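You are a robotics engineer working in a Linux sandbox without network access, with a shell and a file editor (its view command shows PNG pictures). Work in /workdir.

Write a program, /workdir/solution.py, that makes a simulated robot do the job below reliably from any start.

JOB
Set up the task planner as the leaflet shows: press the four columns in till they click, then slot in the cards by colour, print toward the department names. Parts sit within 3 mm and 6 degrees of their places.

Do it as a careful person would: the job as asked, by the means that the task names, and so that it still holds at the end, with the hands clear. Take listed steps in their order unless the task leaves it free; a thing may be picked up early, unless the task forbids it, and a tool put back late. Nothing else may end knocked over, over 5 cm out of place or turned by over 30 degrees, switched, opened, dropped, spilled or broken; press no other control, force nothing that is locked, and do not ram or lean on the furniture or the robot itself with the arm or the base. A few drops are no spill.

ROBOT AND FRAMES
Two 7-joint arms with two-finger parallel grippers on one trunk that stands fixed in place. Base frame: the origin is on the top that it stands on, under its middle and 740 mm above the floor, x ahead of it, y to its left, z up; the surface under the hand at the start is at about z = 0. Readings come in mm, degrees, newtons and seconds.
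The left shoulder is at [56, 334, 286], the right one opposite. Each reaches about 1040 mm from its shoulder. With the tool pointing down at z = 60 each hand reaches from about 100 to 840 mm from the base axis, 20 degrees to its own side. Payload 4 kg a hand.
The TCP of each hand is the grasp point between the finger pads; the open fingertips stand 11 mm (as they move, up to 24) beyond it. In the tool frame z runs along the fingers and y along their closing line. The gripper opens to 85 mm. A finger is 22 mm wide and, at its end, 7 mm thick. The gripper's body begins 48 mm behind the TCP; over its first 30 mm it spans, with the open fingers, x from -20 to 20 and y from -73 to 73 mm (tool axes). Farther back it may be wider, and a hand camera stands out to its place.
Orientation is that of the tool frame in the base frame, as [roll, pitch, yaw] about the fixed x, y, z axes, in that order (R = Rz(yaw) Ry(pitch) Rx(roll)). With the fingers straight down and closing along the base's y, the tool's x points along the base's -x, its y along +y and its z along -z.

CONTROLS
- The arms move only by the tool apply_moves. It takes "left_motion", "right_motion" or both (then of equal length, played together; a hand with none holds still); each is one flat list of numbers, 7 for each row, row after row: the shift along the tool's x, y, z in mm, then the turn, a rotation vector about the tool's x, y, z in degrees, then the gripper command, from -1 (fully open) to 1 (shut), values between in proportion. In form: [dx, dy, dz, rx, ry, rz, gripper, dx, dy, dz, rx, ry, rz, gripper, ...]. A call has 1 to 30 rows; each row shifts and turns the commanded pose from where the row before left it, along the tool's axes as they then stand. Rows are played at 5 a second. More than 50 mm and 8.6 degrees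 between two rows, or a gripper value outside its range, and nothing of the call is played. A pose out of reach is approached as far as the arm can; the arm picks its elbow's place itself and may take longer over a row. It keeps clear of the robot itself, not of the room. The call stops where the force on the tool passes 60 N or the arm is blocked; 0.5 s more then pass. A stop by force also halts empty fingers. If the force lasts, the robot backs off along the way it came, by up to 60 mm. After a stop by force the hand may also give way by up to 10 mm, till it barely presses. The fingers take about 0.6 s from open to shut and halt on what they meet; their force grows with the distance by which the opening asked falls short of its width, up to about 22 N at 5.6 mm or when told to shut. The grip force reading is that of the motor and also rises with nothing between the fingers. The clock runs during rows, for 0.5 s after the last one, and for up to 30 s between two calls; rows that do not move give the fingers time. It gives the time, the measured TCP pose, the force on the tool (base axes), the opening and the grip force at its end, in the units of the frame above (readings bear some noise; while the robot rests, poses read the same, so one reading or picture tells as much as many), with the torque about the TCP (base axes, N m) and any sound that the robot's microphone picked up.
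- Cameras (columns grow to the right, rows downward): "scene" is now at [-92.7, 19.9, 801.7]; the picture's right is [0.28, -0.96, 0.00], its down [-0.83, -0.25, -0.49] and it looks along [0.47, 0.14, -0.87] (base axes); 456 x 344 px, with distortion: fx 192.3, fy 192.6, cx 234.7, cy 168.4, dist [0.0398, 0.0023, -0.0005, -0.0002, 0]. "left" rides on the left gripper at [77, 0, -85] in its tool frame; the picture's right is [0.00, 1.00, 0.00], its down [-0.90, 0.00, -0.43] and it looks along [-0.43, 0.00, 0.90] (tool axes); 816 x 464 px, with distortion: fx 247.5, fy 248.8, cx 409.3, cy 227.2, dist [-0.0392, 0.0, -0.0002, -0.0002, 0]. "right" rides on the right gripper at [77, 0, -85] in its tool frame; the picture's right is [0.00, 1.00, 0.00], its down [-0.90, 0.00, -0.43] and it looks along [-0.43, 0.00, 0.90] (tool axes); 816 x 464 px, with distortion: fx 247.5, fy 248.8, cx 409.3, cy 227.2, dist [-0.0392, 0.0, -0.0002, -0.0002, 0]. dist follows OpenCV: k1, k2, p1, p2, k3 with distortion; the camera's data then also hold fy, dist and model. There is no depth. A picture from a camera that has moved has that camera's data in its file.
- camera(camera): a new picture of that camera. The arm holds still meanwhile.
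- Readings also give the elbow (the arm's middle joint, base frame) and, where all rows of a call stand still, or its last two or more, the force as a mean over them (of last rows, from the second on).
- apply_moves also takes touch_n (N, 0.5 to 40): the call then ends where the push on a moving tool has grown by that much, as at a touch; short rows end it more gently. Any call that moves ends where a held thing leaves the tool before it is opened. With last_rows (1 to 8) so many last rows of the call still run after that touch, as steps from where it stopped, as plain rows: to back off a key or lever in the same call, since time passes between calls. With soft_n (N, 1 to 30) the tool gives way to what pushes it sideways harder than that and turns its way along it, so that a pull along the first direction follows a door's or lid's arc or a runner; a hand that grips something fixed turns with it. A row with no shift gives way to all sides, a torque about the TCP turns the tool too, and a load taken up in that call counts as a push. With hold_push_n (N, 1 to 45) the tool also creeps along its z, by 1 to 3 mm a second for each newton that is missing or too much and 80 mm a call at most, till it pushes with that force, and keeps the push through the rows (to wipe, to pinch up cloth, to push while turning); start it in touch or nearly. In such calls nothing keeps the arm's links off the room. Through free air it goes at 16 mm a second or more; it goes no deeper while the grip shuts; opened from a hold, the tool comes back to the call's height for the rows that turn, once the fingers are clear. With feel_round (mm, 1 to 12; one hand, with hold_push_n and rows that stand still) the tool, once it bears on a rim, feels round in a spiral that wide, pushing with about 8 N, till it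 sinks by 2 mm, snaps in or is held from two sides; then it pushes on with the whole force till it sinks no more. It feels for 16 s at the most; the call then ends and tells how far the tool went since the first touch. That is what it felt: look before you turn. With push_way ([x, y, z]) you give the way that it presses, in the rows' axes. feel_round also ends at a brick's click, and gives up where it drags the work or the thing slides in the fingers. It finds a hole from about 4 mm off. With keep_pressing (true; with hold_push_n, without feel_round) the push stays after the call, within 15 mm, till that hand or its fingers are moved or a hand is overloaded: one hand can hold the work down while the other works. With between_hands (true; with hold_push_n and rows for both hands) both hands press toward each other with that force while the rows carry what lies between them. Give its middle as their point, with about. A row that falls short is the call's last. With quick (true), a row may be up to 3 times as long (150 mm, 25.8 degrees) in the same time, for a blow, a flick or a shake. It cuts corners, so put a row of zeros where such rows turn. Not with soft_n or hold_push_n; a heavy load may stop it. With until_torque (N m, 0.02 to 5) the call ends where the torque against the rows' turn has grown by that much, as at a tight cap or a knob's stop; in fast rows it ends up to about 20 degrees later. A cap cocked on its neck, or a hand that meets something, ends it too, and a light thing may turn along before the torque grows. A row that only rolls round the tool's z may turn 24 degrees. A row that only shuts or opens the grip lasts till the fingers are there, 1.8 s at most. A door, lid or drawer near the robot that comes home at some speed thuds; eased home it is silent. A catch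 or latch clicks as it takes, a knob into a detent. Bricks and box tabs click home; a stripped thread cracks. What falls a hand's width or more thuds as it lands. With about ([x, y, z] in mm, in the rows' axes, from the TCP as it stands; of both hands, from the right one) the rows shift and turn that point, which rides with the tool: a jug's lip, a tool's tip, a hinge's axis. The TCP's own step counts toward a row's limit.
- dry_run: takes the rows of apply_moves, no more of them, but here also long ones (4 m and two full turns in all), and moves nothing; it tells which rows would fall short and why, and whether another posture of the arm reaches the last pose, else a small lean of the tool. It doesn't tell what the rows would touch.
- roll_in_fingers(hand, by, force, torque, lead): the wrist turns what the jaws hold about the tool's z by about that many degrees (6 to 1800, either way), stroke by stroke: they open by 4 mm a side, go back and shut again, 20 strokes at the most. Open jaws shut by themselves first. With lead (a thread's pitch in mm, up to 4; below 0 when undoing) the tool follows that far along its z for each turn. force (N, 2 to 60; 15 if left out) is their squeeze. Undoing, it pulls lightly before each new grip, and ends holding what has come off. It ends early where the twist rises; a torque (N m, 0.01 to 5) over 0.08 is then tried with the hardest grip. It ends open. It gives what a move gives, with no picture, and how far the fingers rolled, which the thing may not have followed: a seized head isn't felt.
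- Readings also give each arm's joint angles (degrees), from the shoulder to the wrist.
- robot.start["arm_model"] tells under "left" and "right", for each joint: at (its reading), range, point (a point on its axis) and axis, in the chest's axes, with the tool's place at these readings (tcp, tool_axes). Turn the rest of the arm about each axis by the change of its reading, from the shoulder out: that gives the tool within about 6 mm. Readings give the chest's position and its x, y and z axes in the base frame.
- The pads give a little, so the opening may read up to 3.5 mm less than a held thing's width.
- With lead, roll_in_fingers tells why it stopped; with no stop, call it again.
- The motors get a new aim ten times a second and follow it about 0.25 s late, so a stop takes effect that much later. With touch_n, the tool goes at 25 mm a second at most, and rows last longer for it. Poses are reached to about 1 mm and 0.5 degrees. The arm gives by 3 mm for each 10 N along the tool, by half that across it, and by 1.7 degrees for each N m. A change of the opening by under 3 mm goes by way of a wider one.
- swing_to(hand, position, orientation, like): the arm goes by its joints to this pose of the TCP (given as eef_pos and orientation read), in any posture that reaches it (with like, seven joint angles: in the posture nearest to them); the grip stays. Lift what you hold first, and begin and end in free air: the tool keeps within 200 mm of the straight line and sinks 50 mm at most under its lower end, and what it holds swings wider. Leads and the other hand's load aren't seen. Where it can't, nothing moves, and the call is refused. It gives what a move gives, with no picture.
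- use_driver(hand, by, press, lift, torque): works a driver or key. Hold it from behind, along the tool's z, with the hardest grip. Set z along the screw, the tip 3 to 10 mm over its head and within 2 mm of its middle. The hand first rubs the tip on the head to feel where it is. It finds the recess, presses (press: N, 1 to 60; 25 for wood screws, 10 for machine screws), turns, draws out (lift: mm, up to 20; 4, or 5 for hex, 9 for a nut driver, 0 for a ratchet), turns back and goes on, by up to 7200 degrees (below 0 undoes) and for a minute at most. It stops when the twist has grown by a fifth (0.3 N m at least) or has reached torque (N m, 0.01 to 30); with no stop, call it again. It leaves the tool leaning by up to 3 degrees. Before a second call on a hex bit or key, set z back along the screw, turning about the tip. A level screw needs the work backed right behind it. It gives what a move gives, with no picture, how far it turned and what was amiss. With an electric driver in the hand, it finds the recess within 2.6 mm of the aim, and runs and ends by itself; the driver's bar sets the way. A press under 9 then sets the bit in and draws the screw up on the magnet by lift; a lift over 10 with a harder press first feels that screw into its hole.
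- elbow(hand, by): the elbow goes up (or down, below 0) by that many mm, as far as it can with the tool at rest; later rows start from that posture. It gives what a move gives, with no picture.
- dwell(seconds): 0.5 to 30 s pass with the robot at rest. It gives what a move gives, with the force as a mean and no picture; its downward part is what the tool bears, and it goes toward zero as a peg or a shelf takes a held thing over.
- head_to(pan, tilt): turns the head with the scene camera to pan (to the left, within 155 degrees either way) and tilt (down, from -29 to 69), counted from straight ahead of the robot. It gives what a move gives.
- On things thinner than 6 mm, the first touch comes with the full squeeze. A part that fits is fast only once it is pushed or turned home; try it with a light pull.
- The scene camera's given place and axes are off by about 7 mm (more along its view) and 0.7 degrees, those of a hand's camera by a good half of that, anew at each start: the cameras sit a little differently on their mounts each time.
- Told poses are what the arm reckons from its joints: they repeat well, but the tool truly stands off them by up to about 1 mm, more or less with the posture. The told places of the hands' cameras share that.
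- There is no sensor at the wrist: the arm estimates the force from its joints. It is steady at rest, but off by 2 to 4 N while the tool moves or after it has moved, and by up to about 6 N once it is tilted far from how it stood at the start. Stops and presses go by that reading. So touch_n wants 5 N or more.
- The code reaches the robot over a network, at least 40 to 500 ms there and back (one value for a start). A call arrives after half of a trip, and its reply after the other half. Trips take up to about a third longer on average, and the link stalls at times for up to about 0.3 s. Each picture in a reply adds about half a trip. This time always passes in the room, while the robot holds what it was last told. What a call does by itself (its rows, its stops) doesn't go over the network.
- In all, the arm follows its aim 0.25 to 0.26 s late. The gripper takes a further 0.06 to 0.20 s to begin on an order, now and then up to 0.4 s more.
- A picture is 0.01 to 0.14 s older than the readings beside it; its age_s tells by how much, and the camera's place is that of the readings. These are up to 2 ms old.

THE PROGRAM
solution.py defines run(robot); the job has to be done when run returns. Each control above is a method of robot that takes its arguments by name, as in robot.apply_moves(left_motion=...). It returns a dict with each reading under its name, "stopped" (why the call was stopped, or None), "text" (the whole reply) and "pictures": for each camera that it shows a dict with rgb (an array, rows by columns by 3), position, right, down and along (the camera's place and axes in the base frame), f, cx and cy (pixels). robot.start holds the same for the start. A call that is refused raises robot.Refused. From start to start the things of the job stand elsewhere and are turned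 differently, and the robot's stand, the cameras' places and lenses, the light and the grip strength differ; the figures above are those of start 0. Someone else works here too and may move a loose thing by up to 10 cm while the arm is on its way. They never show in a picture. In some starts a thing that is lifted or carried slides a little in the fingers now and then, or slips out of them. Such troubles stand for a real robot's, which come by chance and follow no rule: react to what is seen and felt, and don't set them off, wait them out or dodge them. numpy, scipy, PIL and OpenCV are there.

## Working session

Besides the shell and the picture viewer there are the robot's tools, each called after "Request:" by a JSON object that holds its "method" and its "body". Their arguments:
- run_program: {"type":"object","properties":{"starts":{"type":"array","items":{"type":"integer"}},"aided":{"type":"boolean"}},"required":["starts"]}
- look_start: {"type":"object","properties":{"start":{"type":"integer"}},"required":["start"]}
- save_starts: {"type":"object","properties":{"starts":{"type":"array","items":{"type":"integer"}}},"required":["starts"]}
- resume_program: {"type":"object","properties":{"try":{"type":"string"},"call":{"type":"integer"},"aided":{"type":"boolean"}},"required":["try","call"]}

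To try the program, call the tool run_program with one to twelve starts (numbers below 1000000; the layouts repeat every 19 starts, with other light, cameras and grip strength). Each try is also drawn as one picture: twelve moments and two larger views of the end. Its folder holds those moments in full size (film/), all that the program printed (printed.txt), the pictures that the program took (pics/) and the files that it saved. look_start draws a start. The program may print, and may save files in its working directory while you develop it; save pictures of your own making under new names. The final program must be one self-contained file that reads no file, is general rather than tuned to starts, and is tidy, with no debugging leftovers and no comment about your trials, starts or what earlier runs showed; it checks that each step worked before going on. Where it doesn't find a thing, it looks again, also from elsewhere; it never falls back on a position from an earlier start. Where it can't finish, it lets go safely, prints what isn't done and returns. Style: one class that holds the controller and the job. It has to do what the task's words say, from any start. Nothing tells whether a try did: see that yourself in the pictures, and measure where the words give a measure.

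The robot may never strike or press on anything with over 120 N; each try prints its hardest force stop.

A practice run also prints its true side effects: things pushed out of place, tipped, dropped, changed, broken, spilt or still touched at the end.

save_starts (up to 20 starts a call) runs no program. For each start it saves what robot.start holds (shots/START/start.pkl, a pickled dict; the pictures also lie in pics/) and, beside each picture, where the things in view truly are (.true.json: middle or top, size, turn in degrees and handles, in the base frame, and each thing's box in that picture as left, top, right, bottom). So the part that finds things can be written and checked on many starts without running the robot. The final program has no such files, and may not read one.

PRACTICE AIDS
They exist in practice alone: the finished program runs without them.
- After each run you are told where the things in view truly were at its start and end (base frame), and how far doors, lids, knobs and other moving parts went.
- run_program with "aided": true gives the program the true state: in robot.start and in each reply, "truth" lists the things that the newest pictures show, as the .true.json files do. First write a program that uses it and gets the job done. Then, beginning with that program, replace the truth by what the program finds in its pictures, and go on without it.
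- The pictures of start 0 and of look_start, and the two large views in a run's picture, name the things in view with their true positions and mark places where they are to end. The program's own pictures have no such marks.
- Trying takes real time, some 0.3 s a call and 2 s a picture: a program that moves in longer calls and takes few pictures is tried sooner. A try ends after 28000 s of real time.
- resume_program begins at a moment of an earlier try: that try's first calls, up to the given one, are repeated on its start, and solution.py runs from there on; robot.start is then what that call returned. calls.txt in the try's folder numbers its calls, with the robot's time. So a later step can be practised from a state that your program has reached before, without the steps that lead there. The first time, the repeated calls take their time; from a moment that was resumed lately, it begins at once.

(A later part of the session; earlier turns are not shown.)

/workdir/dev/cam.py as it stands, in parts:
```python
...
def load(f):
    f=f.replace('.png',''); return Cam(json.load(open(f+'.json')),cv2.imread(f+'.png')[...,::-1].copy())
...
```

View /workdir/v/a.png

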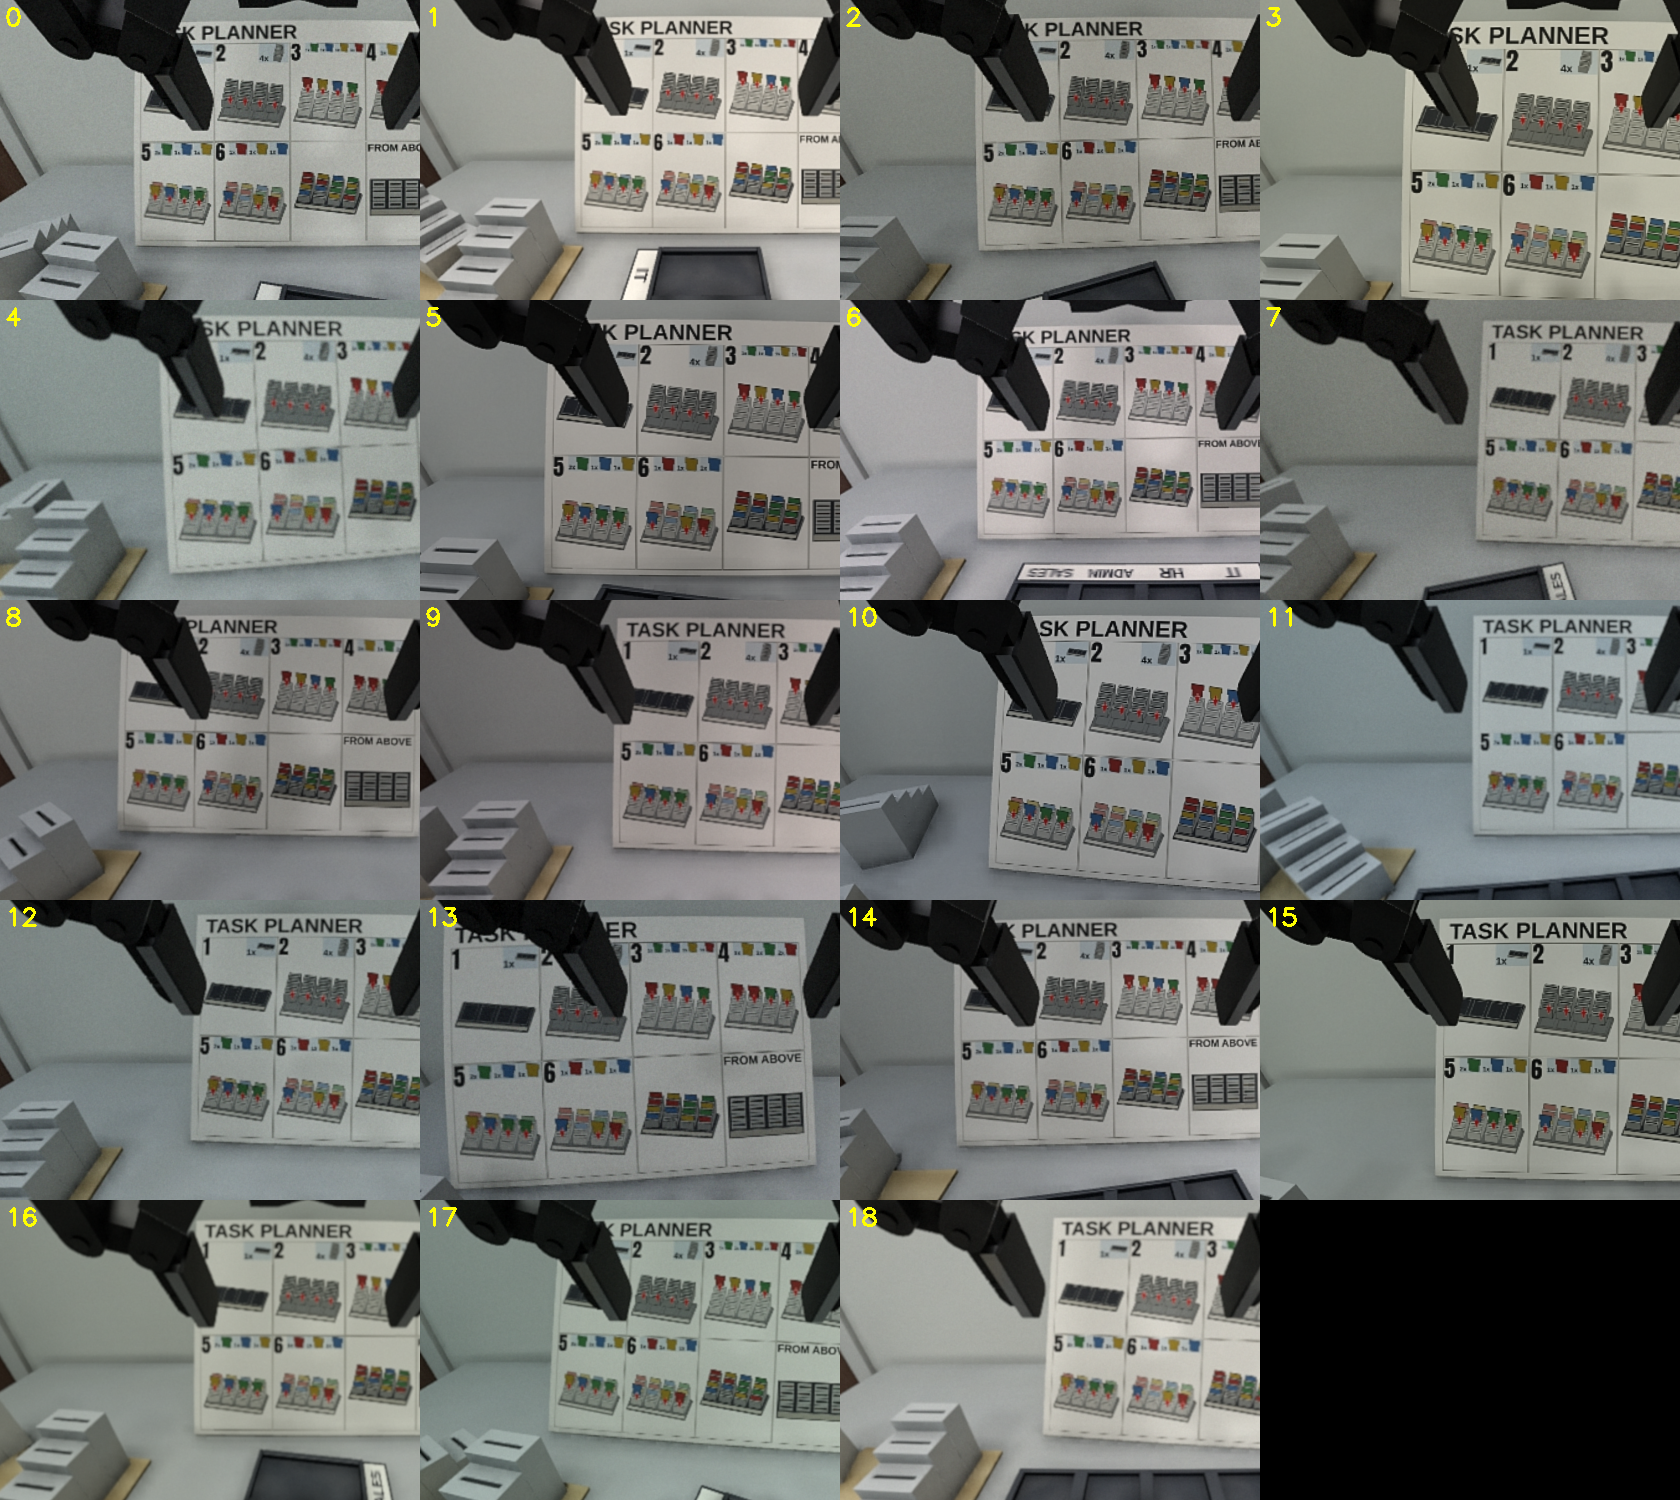

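```bash
cd /workdir; cat > t4.py <<'E'
import pickle,numpy as np
from scipy.spatial.transform import Rotation as Rot
np.set_printoptions(suppress=True,precision=2,linewidth=200)
for i in (0,7):
    L=pickle.load(open(f'data/s{i}.pkl','rb'))['log']
    for l in L:
        p=l['pic']; R=Rot.from_euler('xyz',l['ori'],degrees=True).as_matrix()
        C=np.array([p['right'],p['down'],p['along']]).T
        print(i,l['tag'],R.T@(p['position']-l['pos']),Rot.from_matrix(R.T@C).as_euler('xyz',degrees=True),p['age_s'])
E
python t4.py
```

```text
0 survey [ 78.15   0.01 -84.36] [-25.56  -0.02  90.01] 0.033
0 survey [ 78.45   0.31 -84.26] [-25.68  -0.01  90.03] 0.02
0 survey [ 78.75   0.09 -84.06] [-25.67  -0.07  89.95] 0.051
0 survey [ 78.16   0.29 -84.71] [-25.54  -0.01  90.  ] 0.022
0 survey [ 78.8    0.35 -84.52] [-25.81  -0.11  89.99] 0.037
0 survey [ 79.05   0.32 -84.26] [-25.79  -0.13  89.92] 0.042
0 cal [ 78.71   0.16 -83.98] [-25.61   0.02  89.96] 0.024
0 cal [ 76.64   1.66 -84.46] [-25.45  -0.11  90.05] 0.033
0 cal [ 75.45  -0.04 -84.33] [-25.45   0.02  90.03] 0.038
0 cal [ 76.86  -1.67 -84.33] [-25.48   0.07  89.97] 0.037
0 leaflet [ 77.1   -1.15 -84.78] [-25.58   0.11  90.09] 0.051
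7 survey [ 77.7   -0.82 -84.6 ] [-25.54  -0.08  89.99] 0.049
7 survey [ 77.8   -0.89 -84.43] [-25.62  -0.07  89.99] 0.04
7 survey [ 77.85  -0.96 -84.34] [-25.59  -0.04  90.01] 0.022
7 survey [ 77.51  -1.2  -84.17] [-25.55   0.01  89.95] 0.035
7 survey [ 77.94  -1.2  -84.09] [-25.68  -0.09  90.08] 0.049
7 survey [ 78.15  -0.98 -84.36] [-25.75  -0.09  89.99] 0.037
7 cal [ 77.51  -0.71 -84.27] [-25.57  -0.02  89.97] 0.038
7 cal [ 77.7    0.56 -84.4 ] [-25.51  -0.07  90.04] 0.03
7 cal [ 76.4    1.13 -84.5 ] [-25.42   0.02  90.03] 0.031
7 cal [ 76.05  -0.25 -84.33] [-25.5    0.03  89.98] 0.033
7 leaflet [ 76.29  -1.05 -83.95] [-25.62   0.07  90.12] 0.022
```

```bash
cd /workdir; cat > t5.py <<'E'
import pickle,cv2,numpy as np
def g(im,s): return cv2.resize((255*(im/255.)**0.55).astype(np.uint8),None,fx=s,fy=s,interpolation=cv2.INTER_CUBIC)
a=cv2.imread('runs/003_start0/pics/013_left.png')[::-1,::-1][300:464,150:460]
b=cv2.imread('runs/003_start0/pics/008_left.png')[::-1,::-1][300:464,470:780]
c=cv2.imread('runs/004_start0/pics/090_right.png')[::-1,::-1][300:400,120:430]
d=cv2.imread('runs/003_start0/pics/029_left.png')[::-1,::-1][364:464,0:310]
cv2.imwrite('v/a.png',np.vstack([np.hstack([g(a,3),g(b,3)]),np.hstack([g(c,3),g(d,3)])]))
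E
python t5.py
```

```text
(no output)
```

View /workdir/v/a.png

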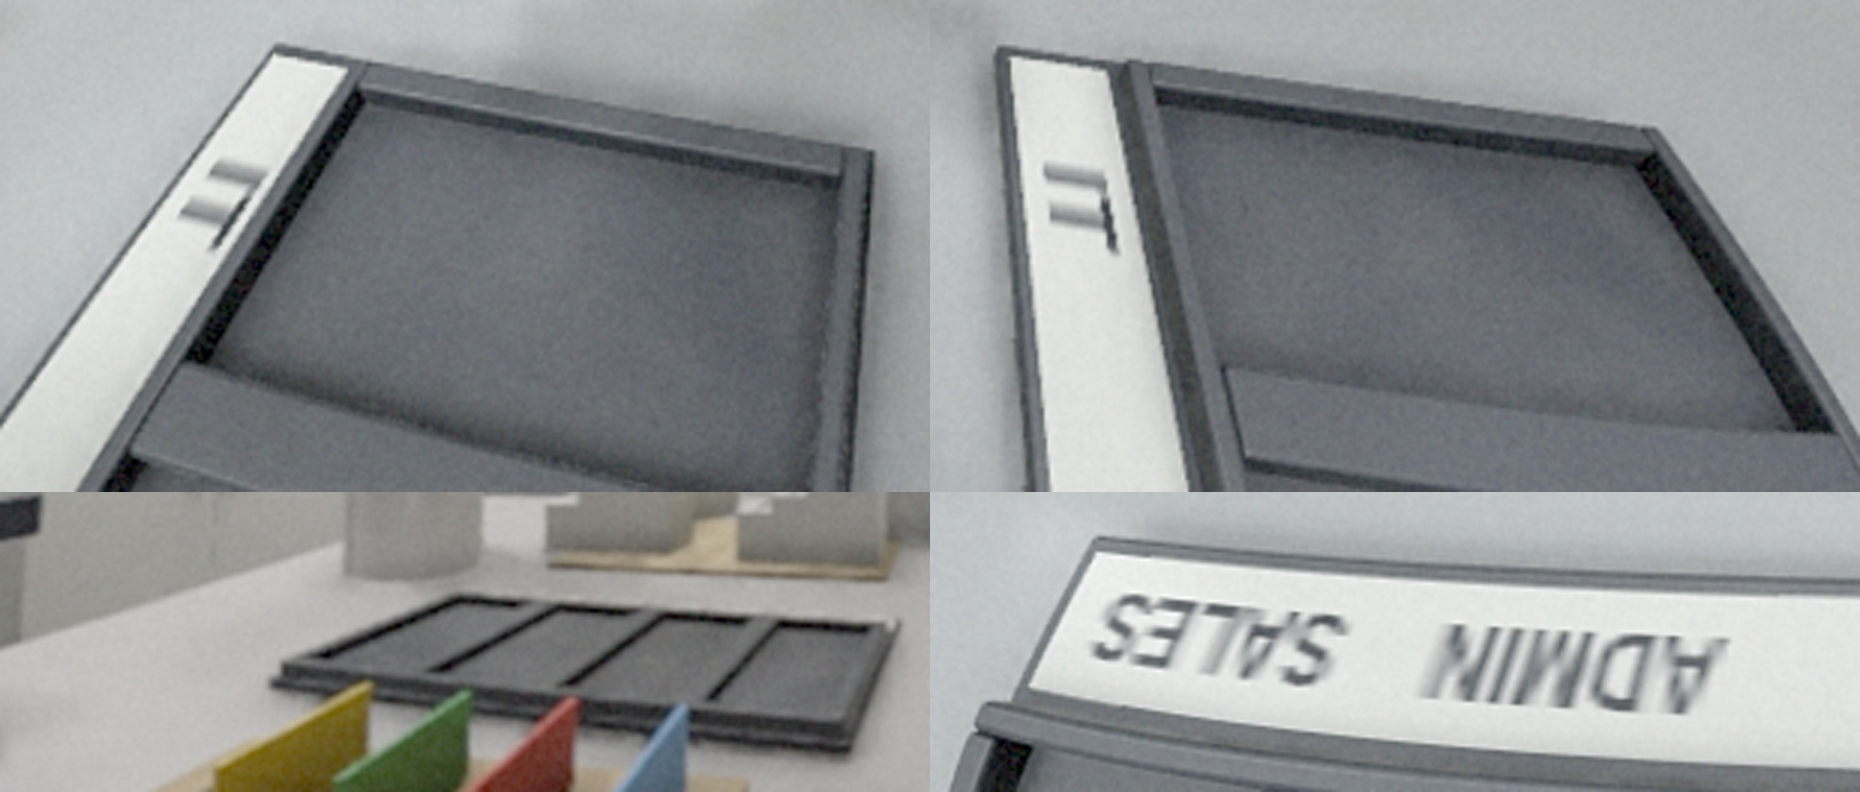

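```bash
cd /workdir; cat > dev/fit.py <<'E'
import numpy as np, cv2, pickle
from types import SimpleNamespace as NS
from scipy.spatial.transform import Rotation as Rot
from scipy.optimize import least_squares
np.set_printoptions(suppress=True,precision=2,linewidth=200)
def pose(p=(0,0,0),R=None):
    T=np.eye(4); T[:3,3]=p
    if R is not None: T[:3,:3]=R
    return T
def twist(v): return pose(v[:3],Rot.from_rotvec(np.radians(v[3:])).as_matrix())
def flat(x,y,z,yaw): return twist([x,y,z,0,0,yaw])
def inv(T): return pose(-T[:3,:3].T@T[:3,3],T[:3,:3].T)
def app(T,P): return np.asarray(P,float)@T[:3,:3].T+T[:3,3]
def yaw_of(T): return np.degrees(np.arctan2(T[1,0],T[0,0]))
MOUNT=pose([77,0,-84.4],Rot.from_euler('xyz',[-25.5,0,90],degrees=True).as_matrix())
def mkview(l,src='cam'):
    p=l['pic']; C=np.array([p['right'],p['down'],p['along']]).T; u,_,vt=np.linalg.svd(C)
    tool=pose(l['pos'],Rot.from_euler('xyz',l['ori'],degrees=True).as_matrix())
    cam=pose(p['position'],u@vt)
    g=cv2.GaussianBlur(p['rgb'].astype(np.float32).mean(2),(0,0),0.6)
    return NS(rgb=p['rgb'],grey=g,tool=cam@inv(MOUNT) if src=='cam' else tool,f=np.array([p['f'],p['fy']]),c=np.array([p['cx'],p['cy']]),k=np.array(p['dist']),opening=l['opening'],tag=l.get('tag'))
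def project(v,q):
    z=np.maximum(q[...,2],1e-3); x=np.clip(q[...,0]/z,-2.5,2.5); y=np.clip(q[...,1]/z,-1.5,1.5); r=x*x+y*y; k=v.k
    g=1+k[0]*r+k[1]*r*r+k[4]*r**3
    return np.stack([x*g+2*k[2]*x*y+k[3]*(r+2*x*x),y*g+k[2]*(r+2*y*y)+2*k[3]*x*y],-1)*v.f+v.c
def hidden(eye,P,boxes):
    if not len(boxes): return np.zeros(len(P),bool)
    b=np.asarray(boxes,float).reshape(-1,1,3,2); d=P-eye; d=np.where(np.abs(d)<1e-9,1e-9,d)
    t0=(b[...,0]-eye)/d; t1=(b[...,1]-eye)/d
    a=np.minimum(t0,t1).max(2); e=np.maximum(t0,t1).min(2)
    return ((a<e)&(e>0)&(a<1)).any(0)
def gripper_boxes(w):
    h=w/2; tip=24-13*(w/85)**2.5; B=[[-40,40,-48,48,-150,-72],[-22,22,-45,45,-80,-45]]
    for s in (-1,1):
        for x,y0,y1,z0,z1 in ((12.5,h-2,h+14,-40,tip+2),(21,h-3-0.1*h,h+36,-45,tip-33),(21,0,max(68,h+40),-80,-42)):
            B.append([-x,x,*sorted((s*y0,s*y1)),z0,z1])
    return B
def sample(im,uv):
    return cv2.remap(im,uv[...,0].astype(np.float32),uv[...,1].astype(np.float32),cv2.INTER_CUBIC,borderMode=cv2.BORDER_REPLICATE)
def edges(L,step=5):
    """L: (a,b,bright side or 0,facing normal or 0,kind,n)"""
    P=[];D=[];B=[];N=[];K=[]
    for a,b,br,nr,kind,n in L:
        a=np.array(a,float);b=np.array(b,float); t=(np.arange(n)+1)/(n+1)
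        P.append(a+t[:,None]*(b-a)); D+=[(b-a)/np.linalg.norm(b-a)]*n; B+=[np.zeros(3)+br]*n; N+=[np.zeros(3)+nr]*n; K+=[kind]*n
    return NS(P=np.vstack(P),D=np.array(D),B=np.array(B),N=np.array(N),K=np.array(K))
def measure(v,cam,T,m,rng,others=(),kinds=None,minc=1.5):
    """cam: camera pose in world"""
    eye=app(inv(T),cam[:3,3]); C=inv(cam)@T; q=app(C,m.P); uv=project(v,q); H,W=v.grey.shape
    e=eye-m.P; e/=np.linalg.norm(e,axis=1)[:,None]
    ok=(q[:,2]>20)&(uv>rng+3).all(1)&(uv<np.array([W,H])-rng-4).all(1)
    ok&=((m.N*e).sum(1)>0.12)|~m.N.any(1)
    if kinds is not None: ok&=np.isin(m.K,kinds)
    ok&=~hidden(eye,m.P,np.array(m.boxes)+np.array([.05,-.05]*3))
    W_=app(T,m.P)
    for To,bx in [(v.tool,gripper_boxes(v.opening))]+list(others):
        ok&=~hidden(app(inv(To),cam[:3,3]),app(inv(To),W_),bx)
    i=np.flatnonzero(ok)
    if not len(i): return i,np.zeros((0,2)),np.zeros((0,2)),np.zeros(0),0
    uv=uv[i]; t=project(v,app(C,m.P[i]+m.D[i]))-uv; t/=np.linalg.norm(t,axis=1)[:,None]+1e-9; n=t[:,::-1]*[-1,1]
    sg=np.sign(((project(v,app(C,m.P[i]+m.B[i]))-uv)*n).sum(1))*m.B[i].any(1)
    s=np.arange(-rng-1,rng+1.01,0.5)
    prof=sum(sample(v.grey,uv[:,None]+s[None,:,None]*n[:,None]+a*t[:,None]) for a in (-1.5,-.5,.5,1.5))/4
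    g=prof[:,2:]-prof[:,:-2]; g=np.where(sg[:,None]==0,np.abs(g),g*sg[:,None]); s=s[1:-1]
    pk=(g[:,1:-1]>=g[:,2:])&(g[:,1:-1]>g[:,:-2])
    sc=np.where(pk,g[:,1:-1]*(1-0.5*(s[1:-1]/rng)**2),0); j=sc.argmax(1)+1; r=np.arange(len(i))
    a,b,c=g[r,j-1],g[r,j],g[r,j+1]; off=s[j]+0.5*np.clip(0.5*(a-c)/np.minimum(a-2*b+c,-1e-6),-1,1)
    good=sc.max(1)>minc
    return i[good],(uv+off[:,None]*n)[good],n[good],np.minimum(b[good]/8,1),len(i)
X,Y,Z=np.eye(3)
BASE=dict(pitch=70.4,wp=28.3,lp=57.3,hd=15.5,hr=16,Lr=141,yr=61.5,Lp=141.5,yp0=-90,yp1=62,hp=8,Ll=139.5,yl0=-88,yl1=-63,hl=8.3,Ld=141,fl=8)
def base_model(s):
    s=NS(**s); L=[]
    L+=[((-s.Ll,s.yl0,s.hl),(s.Ll,s.yl0,s.hl),Y,0,'l0',50),((-s.Ll,s.yl1,s.hl),(s.Ll,s.yl1,s.hl),-Y,0,'l1',50)]
    L+=[((-s.Lr,-s.yr,s.hr),(s.Lr,-s.yr,s.hr),-Y,Y,'rf',40),((-s.Lr,s.yr,s.hr),(s.Lr,s.yr,s.hr),Y,-Y,'rb',50)]
    L+=[((-s.Lp,s.yp0,s.hp),(s.Lp,s.yp0,s.hp),-Y,Y,'pf',40),((-s.Lp,s.yp0,0),(s.Lp,s.yp0,0),-Y,-Y,'bf',30),((-s.Lp,s.yp1,0),(s.Lp,s.yp1,0),Y,Y,'bb',30)]
    for a in (-1,1):
        L+=[((a*s.Ll,s.yl0,s.hl),(a*s.Ll,s.yl1,s.hl),-a*X,0,'ls',8),((a*s.Ld,-s.lp,s.hd),(a*s.Ld,s.lp,s.hd),a*X,-a*X,'rs',25),((a*s.Lp,s.yp0,0),(a*s.Lp,s.yp1,0),a*X,a*X,'bs',20)]
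    for i in range(4):
        c=(i-1.5)*s.pitch
        for a in (-1,1):
            L+=[((c+a*s.wp,-s.lp,s.hd),(c+a*s.wp,s.lp,s.hd),a*X,-a*X,'px',20),((c-s.wp,a*s.lp,s.hr),(c+s.wp,a*s.lp,s.hr),a*Y,-a*Y,'py',10)]
            L+=[((c+a*s.wp,-s.lp,s.fl),(c+a*s.wp,s.lp,s.fl),-a*X,-a*X,'fx',10),((c-s.wp,a*s.lp,s.fl),(c+s.wp,a*s.lp,s.fl),-a*Y,-a*Y,'fy',5)]
    m=edges(L); m.boxes=[[-s.Lr,s.Lr,-s.yr,-s.lp,0,s.hr],[-s.Lr,s.Lr,s.lp,s.yr,0,s.hr]]
    return m
def draw(v,cam,T,m,sc=2,obs=None,im=None):
    if im is None: im=cv2.resize((255*(v.rgb[...,::-1]/255.)**0.6).astype(np.uint8),None,fx=sc,fy=sc,interpolation=cv2.INTER_CUBIC)
    P=m.P if obs is None else m.P[obs[0]]
    for u in project(v,app(inv(cam)@T,P)): cv2.circle(im,tuple(np.round((u+.5)*sc-.5).astype(int).tolist()),1,(0,255,0),-1)
    return im
E
cat > t6.py <<'E'
import sys; sys.path.insert(0,'dev')
from fit import *
src=sys.argv[1]
S=[]
for i in range(19):
    d=pickle.load(open(f'data/s{i}.pkl','rb')); b=[t for t in d['truth'] if 'base' in t['name']][0]
    S.append(NS(i=i,views=[mkview(l,src) for l in d['log'] if l['tag']=='cal'],T0=flat(*b['centre'][:2],0,b['yaw'])@pose([0,14,0]),x=np.zeros(9),true=b))
def cur(s,x): return [v.tool@MOUNT@twist(x[:6]) for v in s.views], s.T0@flat(x[6],x[7],0,x[8])
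def res(s,x,m):
    cams,T=cur(s,x)
    return np.concatenate([((project(v,app(inv(c)@T,m.P[o[0]]))-o[1])*o[2]).sum(1)*o[3] for v,c,o in zip(s.views,cams,s.obs)])
def step(s,m,rng,kinds=None):
    cams,T=cur(s,s.x); s.obs=[measure(v,c,T,m,rng,kinds=kinds) for v,c in zip(s.views,cams)]
    s.x=least_squares(lambda x:np.r_[res(s,x,m),x[:6]/[30,30,30,3,3,3]],s.x,loss='cauchy',f_scale=max(.3,rng/6),max_nfev=10).x
sh=dict(BASE); keys=list(sh); m=base_model(sh)
for s in S:
    for r in (10,8,5): step(s,m,r,['l0','ls','rb','rs','bs','bb','rf'])
for it,rng in enumerate((4,3,3,2,2,1.5,1.5)):
    for s in S: step(s,m,rng)
    # joint step with the per-start unknowns eliminated
    A=np.eye(len(keys))*1e-1; g=np.zeros(len(keys)); ms=[base_model({**sh,k:sh[k]+.01}) for k in keys]; allr=[]
    for s in S:
        r=res(s,s.x,m); w=1/np.sqrt(1+(r/.3)**2); allr.append(r)
        Js=np.array([(res(s,s.x,mm)-r)/.01 for mm in ms]).T*w[:,None]; Jx=np.array([(res(s,s.x+.001*e,m)-r)/.001 for e in np.eye(9)]).T*w[:,None]
        Q=np.linalg.qr(Jx)[0]; Js-=Q@(Q.T@Js); A+=Js.T@Js; g+=Js.T@(r*w)
    d=-np.linalg.solve(A,g); sh={k:round(sh[k]+x,2) for k,x in zip(keys,d)}; m=base_model(sh)
    print(it,np.median(np.abs(np.concatenate(allr))).round(3),{k:float(v) for k,v in sh.items()})
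for s in S:
    step(s,m,1.5); T=cur(s,s.x)[1]
    print(s.i,s.x,np.median(np.abs(res(s,s.x,m))).round(2),[len(o[0]) for o in s.obs])
K=np.concatenate([m.K[o[0]] for s in S for o in s.obs]); r=np.concatenate([res(s,s.x,m) for s in S])
print({str(k):(int((K==k).sum()),float(np.median(np.abs(r[K==k])).round(2))) for k in set(K)})
pickle.dump((sh,[s.x for s in S]),open(f'data/basefit_{src}.pkl','wb'))
s=S[0]; cams,T=cur(s,s.x)
cv2.imwrite('v/a.png',np.vstack([draw(v,c,T,m,3,o)[0:950,500:2000] for v,c,o in list(zip(s.views,cams,s.obs))[:2]]))
E
python t6.py tool | tail -22 | cut -c1-330 | (head -2; tail -1) ; python t6.py cam | tail -21
```

```text
5 0.17 {'pitch': 72.0, 'wp': 29.35, 'lp': 59.4, 'hd': 17.01, 'hr': 16.88, 'Lr': 139.42, 'yr': 64.02, 'Lp': 144.15, 'yp0': -92.51, 'yp1': 62.0, 'hp': 11.67, 'Ll': 144.24, 'yl0': -90.12, 'yl1': -65.64, 'hl': 10.64, 'Ld': 144.45, 'fl': 9.24}
6 0.17 {'pitch': 72.2, 'wp': 29.43, 'lp': 59.58, 'hd': 17.28, 'hr': 17.1, 'Lr': 139.26, 'yr': 64.22, 'Lp': 144.36, 'yp0': -92.77, 'yp1': 62.0, 'hp': 11.92, 'Ll': 144.65, 'yl0': -90.37, 'yl1': -65.83, 'hl': 10.88, 'Ld': 144.84, 'fl': 9.47}
6 0.165 {'pitch': 73.49, 'wp': 29.98, 'lp': 60.63, 'hd': 13.8, 'hr': 13.74, 'Lr': 138.46, 'yr': 65.36, 'Lp': 144.24, 'yp0': -94.2, 'yp1': 62.0, 'hp': 8.75, 'Ll': 147.21, 'yl0': -91.9, 'yl1': -66.95, 'hl': 7.36, 'Ld': 147.43, 'fl': 5.97}
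0 [-2.09  4.33 -7.49  0.14  1.02 -2.13 -0.3   0.17  2.08] 0.15 [359, 501, 378, 467]
1 [-2.31 -2.77 -9.06  0.28  0.5  -0.67  0.85  0.5   0.94] 0.18 [376, 535, 396, 525]
2 [ 3.02  6.89 -5.85  1.29  0.09 -0.51 -0.97 -0.7  -0.08] 0.21 [289, 302, 219, 278]
3 [  2.4    2.12 -11.27   0.01  -0.2    0.23   1.63   0.42  -0.22] 0.15 [527, 364, 533, 381]
4 [-26.68   0.67  -6.03  -0.43   9.98 -21.18  -4.04  -0.49  23.01] 0.22 [329, 392, 365, 408]
5 [ 0.24  3.1  -1.9  -0.21 -0.03 -0.54 -0.9  -1.54 -0.33] 0.16 [524, 361, 513, 381]
6 [-2.65  3.93 -9.46 -0.05  0.3  -0.14 -0.65  0.25  1.01] 0.19 [527, 374, 530, 365]
7 [-0.56  2.41 -1.55 -0.21  0.13 -1.21  0.42 -1.    1.15] 0.14 [377, 402, 357, 438]
8 [-5.47  1.08 -5.19  0.48  1.87 -4.9   0.08  1.06  4.95] 0.15 [467, 372, 412, 347]
9 [ 28.3    7.07  -4.75   0.49  -8.72  16.7    2.89   0.5  -19.15] 0.15 [522, 366, 535, 330]
10 [-0.74  1.3   0.7   0.15  1.92 -4.53 -1.21 -0.35  5.23] 0.17 [514, 362, 469, 378]
11 [-16.13  -1.66  -0.91  -0.14   4.97 -10.5   -3.14  -1.48  11.93] 0.15 [507, 355, 536, 374]
12 [ 7.86 -1.11 -4.65  0.31 -1.71  0.31 -1.   -0.08 -1.52] 0.23 [409, 249, 238, 215]
13 [-17.13   0.51  -1.24  -0.29   5.45 -11.74  -4.55  -0.15  12.94] 0.15 [527, 356, 532, 373]
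14 [-3.88  3.09 -2.32  0.19 -0.06  0.21  1.05 -0.89  0.06] 0.14 [518, 359, 525, 374]
15 [-1.44  2.49  0.98 -0.38 -0.23 -0.41  0.8  -0.71  0.81] 0.19 [514, 364, 511, 385]
16 [  3.99   3.52 -10.13   0.4   -0.25   0.04  -0.67   0.65   0.36] 0.19 [371, 536, 348, 508]
17 [ 0.25  0.25 -6.18  0.01  0.14 -0.06  1.25 -0.69 -0.27] 0.14 [354, 413, 376, 462]
18 [-1.26 -1.98 -2.58 -0.4  -0.07 -0.11  0.88 -0.05 -0.28] 0.16 [530, 376, 535, 396]
{'rf': (2013, 0.24), 'rs': (3520, 0.17), 'ls': (988, 0.18), 'l1': (2351, 0.12), 'l0': (3502, 0.11), 'rb': (2703, 0.14), 'px': (5655, 0.16), 'pf': (2104, 0.16), 'fx': (2749, 0.35), 'fy': (1996, 0.33), 'py': (3992, 0.14)}
```

```bash
cd /workdir; sed -i "s/if l\['tag'\]=='cal'\]/if l['tag']=='cal' or (l['tag']=='survey' and -260<l['pos'][1]-b['centre'][1]<200)][::-1]/; s/x\[:6\]\/\[30,30,30,3,3,3\]/x[:6]\/[5,5,5,.5,.5,.5]/" t6.py; sed -i "s/(4,3,3,2,2,1.5,1.5)/(4,3,3,2,2,2,1.5,1.5,1.5,1.5)/" t6.py; python t6.py tool | tail -21 | cut -c1-330 | (head -1; tail -1) ; python t6.py cam | tail -21
```

```text
9 0.193 {'pitch': 71.92, 'wp': 29.3, 'lp': 59.38, 'hd': 12.86, 'hr': 12.51, 'Lr': 140.48, 'yr': 64.02, 'Lp': 147.59, 'yp0': -92.61, 'yp1': 65.94, 'hp': 6.96, 'Ll': 144.04, 'yl0': -89.92, 'yl1': -65.54, 'hl': 6.43, 'Ld': 144.19, 'fl': 4.83}
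9 0.172 {'pitch': 71.99, 'wp': 29.4, 'lp': 59.5, 'hd': 11.7, 'hr': 11.34, 'Lr': 140.46, 'yr': 64.14, 'Lp': 147.91, 'yp0': -92.68, 'yp1': 65.77, 'hp': 6.0, 'Ll': 144.23, 'yl0': -90.04, 'yl1': -65.62, 'hl': 5.31, 'Ld': 144.41, 'fl': 3.73}
0 [ 0.71  2.5  -0.38  0.12  0.07  0.02  0.21 -0.11 -0.27] 0.16 [477, 382, 490, 361, 535, 312]
1 [-1.29 -4.18 -1.89  0.3   0.26 -0.34  0.93  0.27  0.53] 0.18 [516, 396, 512, 376, 346, 291]
2 [ 1.37 -0.71  7.08 -0.15 -0.21  0.13 -0.89 -1.17 -0.51] 0.17 [411, 386, 460, 366, 402, 371]
3 [ 1.4   0.08 -4.17 -0.06  0.09 -0.34  1.48  0.19  0.42] 0.15 [396, 524, 376, 531, 129, 434, 417]
4 [ 6.55 -3.56 -0.56 -0.17 -0.17  0.01  1.57 -0.04 -0.49] 0.26 [399, 391, 368, 355, 145, 309, 318]
5 [ 0.27  1.4   5.06 -0.22 -0.06 -0.44 -0.86 -1.81 -0.45] 0.16 [387, 522, 365, 520, 100, 383, 403]
6 [-1.08  1.09 -2.55 -0.29 -0.1   0.35 -0.54 -0.01  0.39] 0.2 [376, 520, 396, 516, 285, 277, 149]
7 [ 0.66  0.93  5.38 -0.16 -0.29 -0.28  0.69 -1.27  0.13] 0.16 [463, 364, 442, 383, 396, 361]
8 [ 1.71 -0.94  1.87  0.45 -0.34 -0.32  1.33  0.79 -0.13] 0.16 [364, 418, 383, 458, 459, 320]
9 [ 2.28  0.5   0.06  0.33 -0.47 -0.21 -1.51  0.66 -0.35] 0.18 [364, 511, 387, 525, 446, 385]
10 [ 5.67  0.29  7.77  0.25 -0.18 -0.2  -0.09 -0.51  0.41] 0.16 [393, 469, 373, 512, 233, 381, 376]
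11 [-0.79 -5.13  5.3  -0.22  0.13 -0.07 -0.63 -1.31  0.41] 0.17 [396, 511, 376, 527, 310, 342]
12 [-0.49 -3.15  9.51 -0.18  0.43 -0.2  -1.2  -0.36 -0.08] 0.2 [396, 510, 376, 516, 228, 378, 395]
13 [-0.46 -2.98  4.85 -0.32  0.04  0.01 -1.47 -0.14 -0.03] 0.18 [396, 524, 376, 534, 291, 521, 446]
14 [-3.69  1.26  4.63  0.16 -0.08  0.17  1.05 -1.18  0.08] 0.13 [379, 511, 363, 514, 316, 339]
15 [-1.67  0.17  7.71 -0.52 -0.27  0.11  0.89 -0.96  0.32] 0.19 [392, 506, 374, 521, 120, 323, 354]
16 [ 3.75  2.16 -2.98  0.47 -0.2  -0.09 -0.67  0.38  0.51] 0.2 [518, 351, 511, 374, 424, 369]
17 [-0.97 -1.73  0.85 -0.06  0.45 -0.41  1.11 -0.98  0.17] 0.15 [446, 383, 394, 364, 507, 360]
18 [-1.69 -2.64  4.54 -0.2   0.06 -0.35  0.8  -0.28 -0.02] 0.17 [396, 511, 376, 512, 314, 308]
{'pf': (3304, 0.19), 'py': (5531, 0.13), 'l1': (3967, 0.13), 'bb': (150, 0.15), 'px': (8910, 0.16), 'fx': (4473, 0.42), 'bf': (60, 0.17), 'fy': (2999, 0.39), 'rs': (4587, 0.17), 'rb': (4141, 0.14), 'bs': (140, 0.12), 'rf': (2856, 0.27), 'ls': (1704, 0.19), 'l0': (5804, 0.12)}
```

View /workdir/v/a.png

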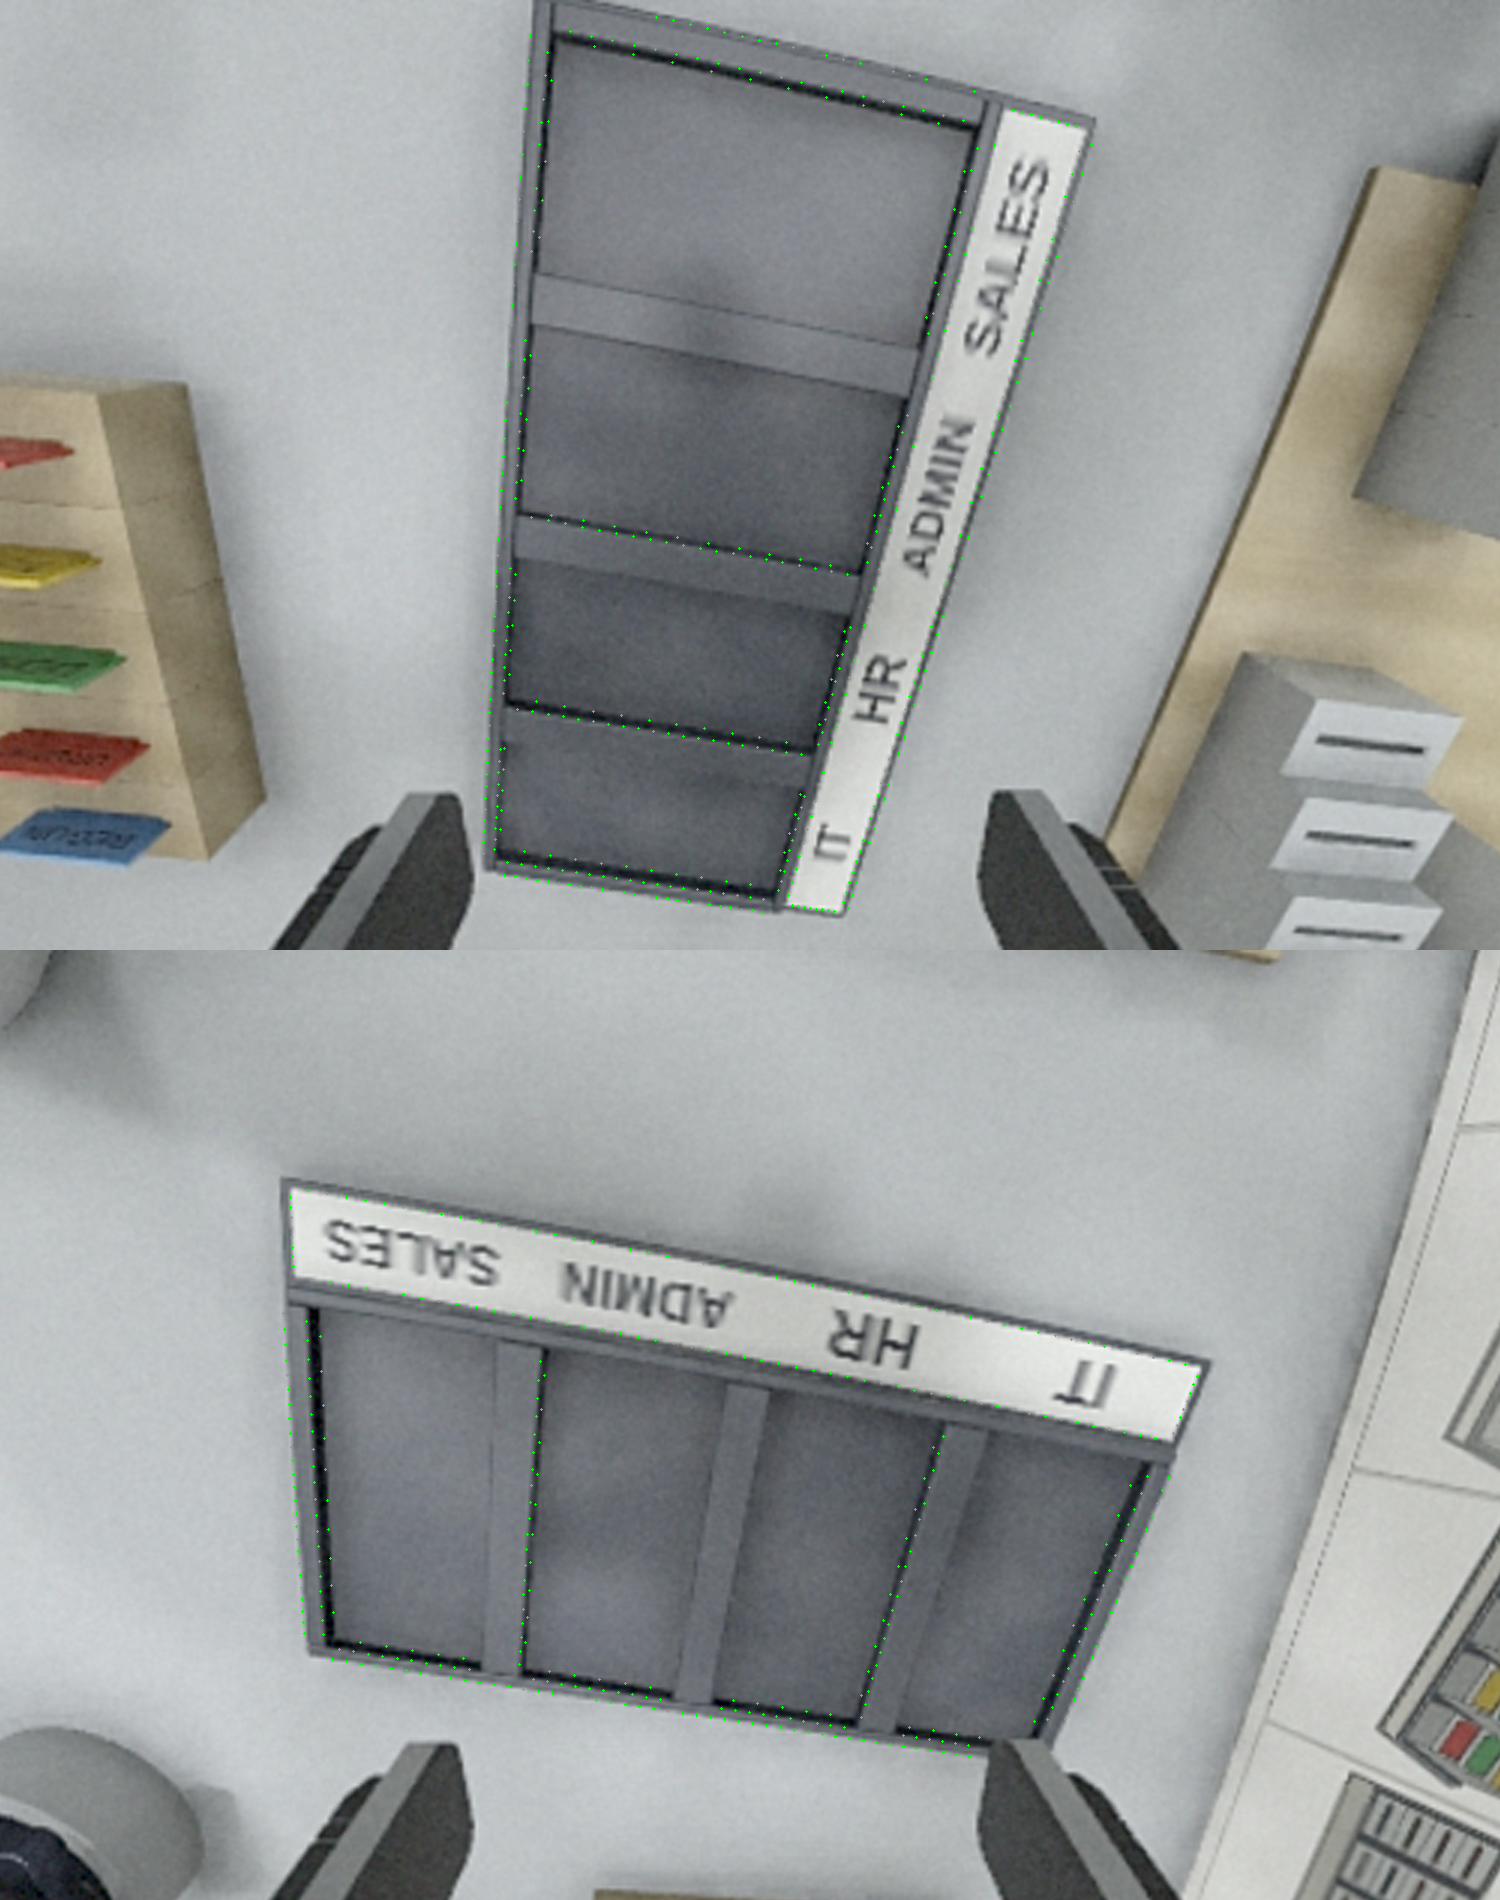

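```bash
cd /workdir; cat >> dev/fit.py <<'E'
import json
def fileview(f,opening=85):
    d=json.load(open(f+'.json')); d['rgb']=cv2.imread(f+'.png')[...,::-1].copy()
    return mkview(dict(pic=d,pos=[0,0,0],ori=[0,0,0],opening=opening))
def rays(v,cam,uv):
    K=np.array([[v.f[0],0,v.c[0]],[0,v.f[1],v.c[1]],[0,0,1]])
    n=cv2.undistortPointsIter(np.array(uv,float).reshape(-1,1,2),K,v.k,None,None,(3,50,1e-9)).reshape(-1,2)
    return np.c_[n,np.ones(len(n))]@cam[:3,:3].T
E
cat > t7.py <<'E'
import sys; sys.path.insert(0,'dev')
from fit import *
sh,xs=pickle.load(open('data/basefit_cam.pkl','rb'))
v=fileview('runs/003_start0/pics/029_left'); cam=v.tool@MOUNT@twist(xs[0][:6])
def u(x,y): return np.array([539-(x-1.5)/4,399-(y-1.5)/4])
def onz(uv,z): d=rays(v,cam,uv)[0]; return cam[:3,3]+d*(z-cam[2,3])/d[2]
a=onz(u(183,639),5); b=onz(u(752,611),5); print(a,b,np.linalg.norm(a-b))
e=(b-a)/np.linalg.norm(b-a); n=np.cross(e,Z)
for p in [(186,492),(285,490),(277,422),(453,416),(455,343),(641,336),(657,246),(858,240)]:
    d=rays(v,cam,u(*p))[0]; P=cam[:3,3]+d*((a-cam[:3,3])@n)/(d@n); print((P-a)@e,P[2]-5)
for p,z in [((448,152),0),((521,168),0),((538,168),0),((534,311),0),((553,311),0)]:
    P=onz(u(*p),5+70); print((P-a)@e,(P-a)@n)
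E
python t7.py
```

```text
[317.82 332.54   5.  ] [433.   319.08   5.  ] 115.96810243947024
11.380772199992077 39.57277030242932
28.02493196404973 38.936319058921896
29.52329631283903 53.478229217644554
57.410916868451835 53.11537370330197
58.43341892433117 66.68799882781359
86.2488524776249 66.6988637769101
87.04484755685888 81.14736740743787
115.36817528085665 81.26980676307213
58.544404698920694 -50.06721001874836
71.01748558984919 -43.71623916459496
73.94664527175183 -43.53865651027889
70.32169762736869 -2.3301379396239676
73.12275279990969 -2.160609989806232
```

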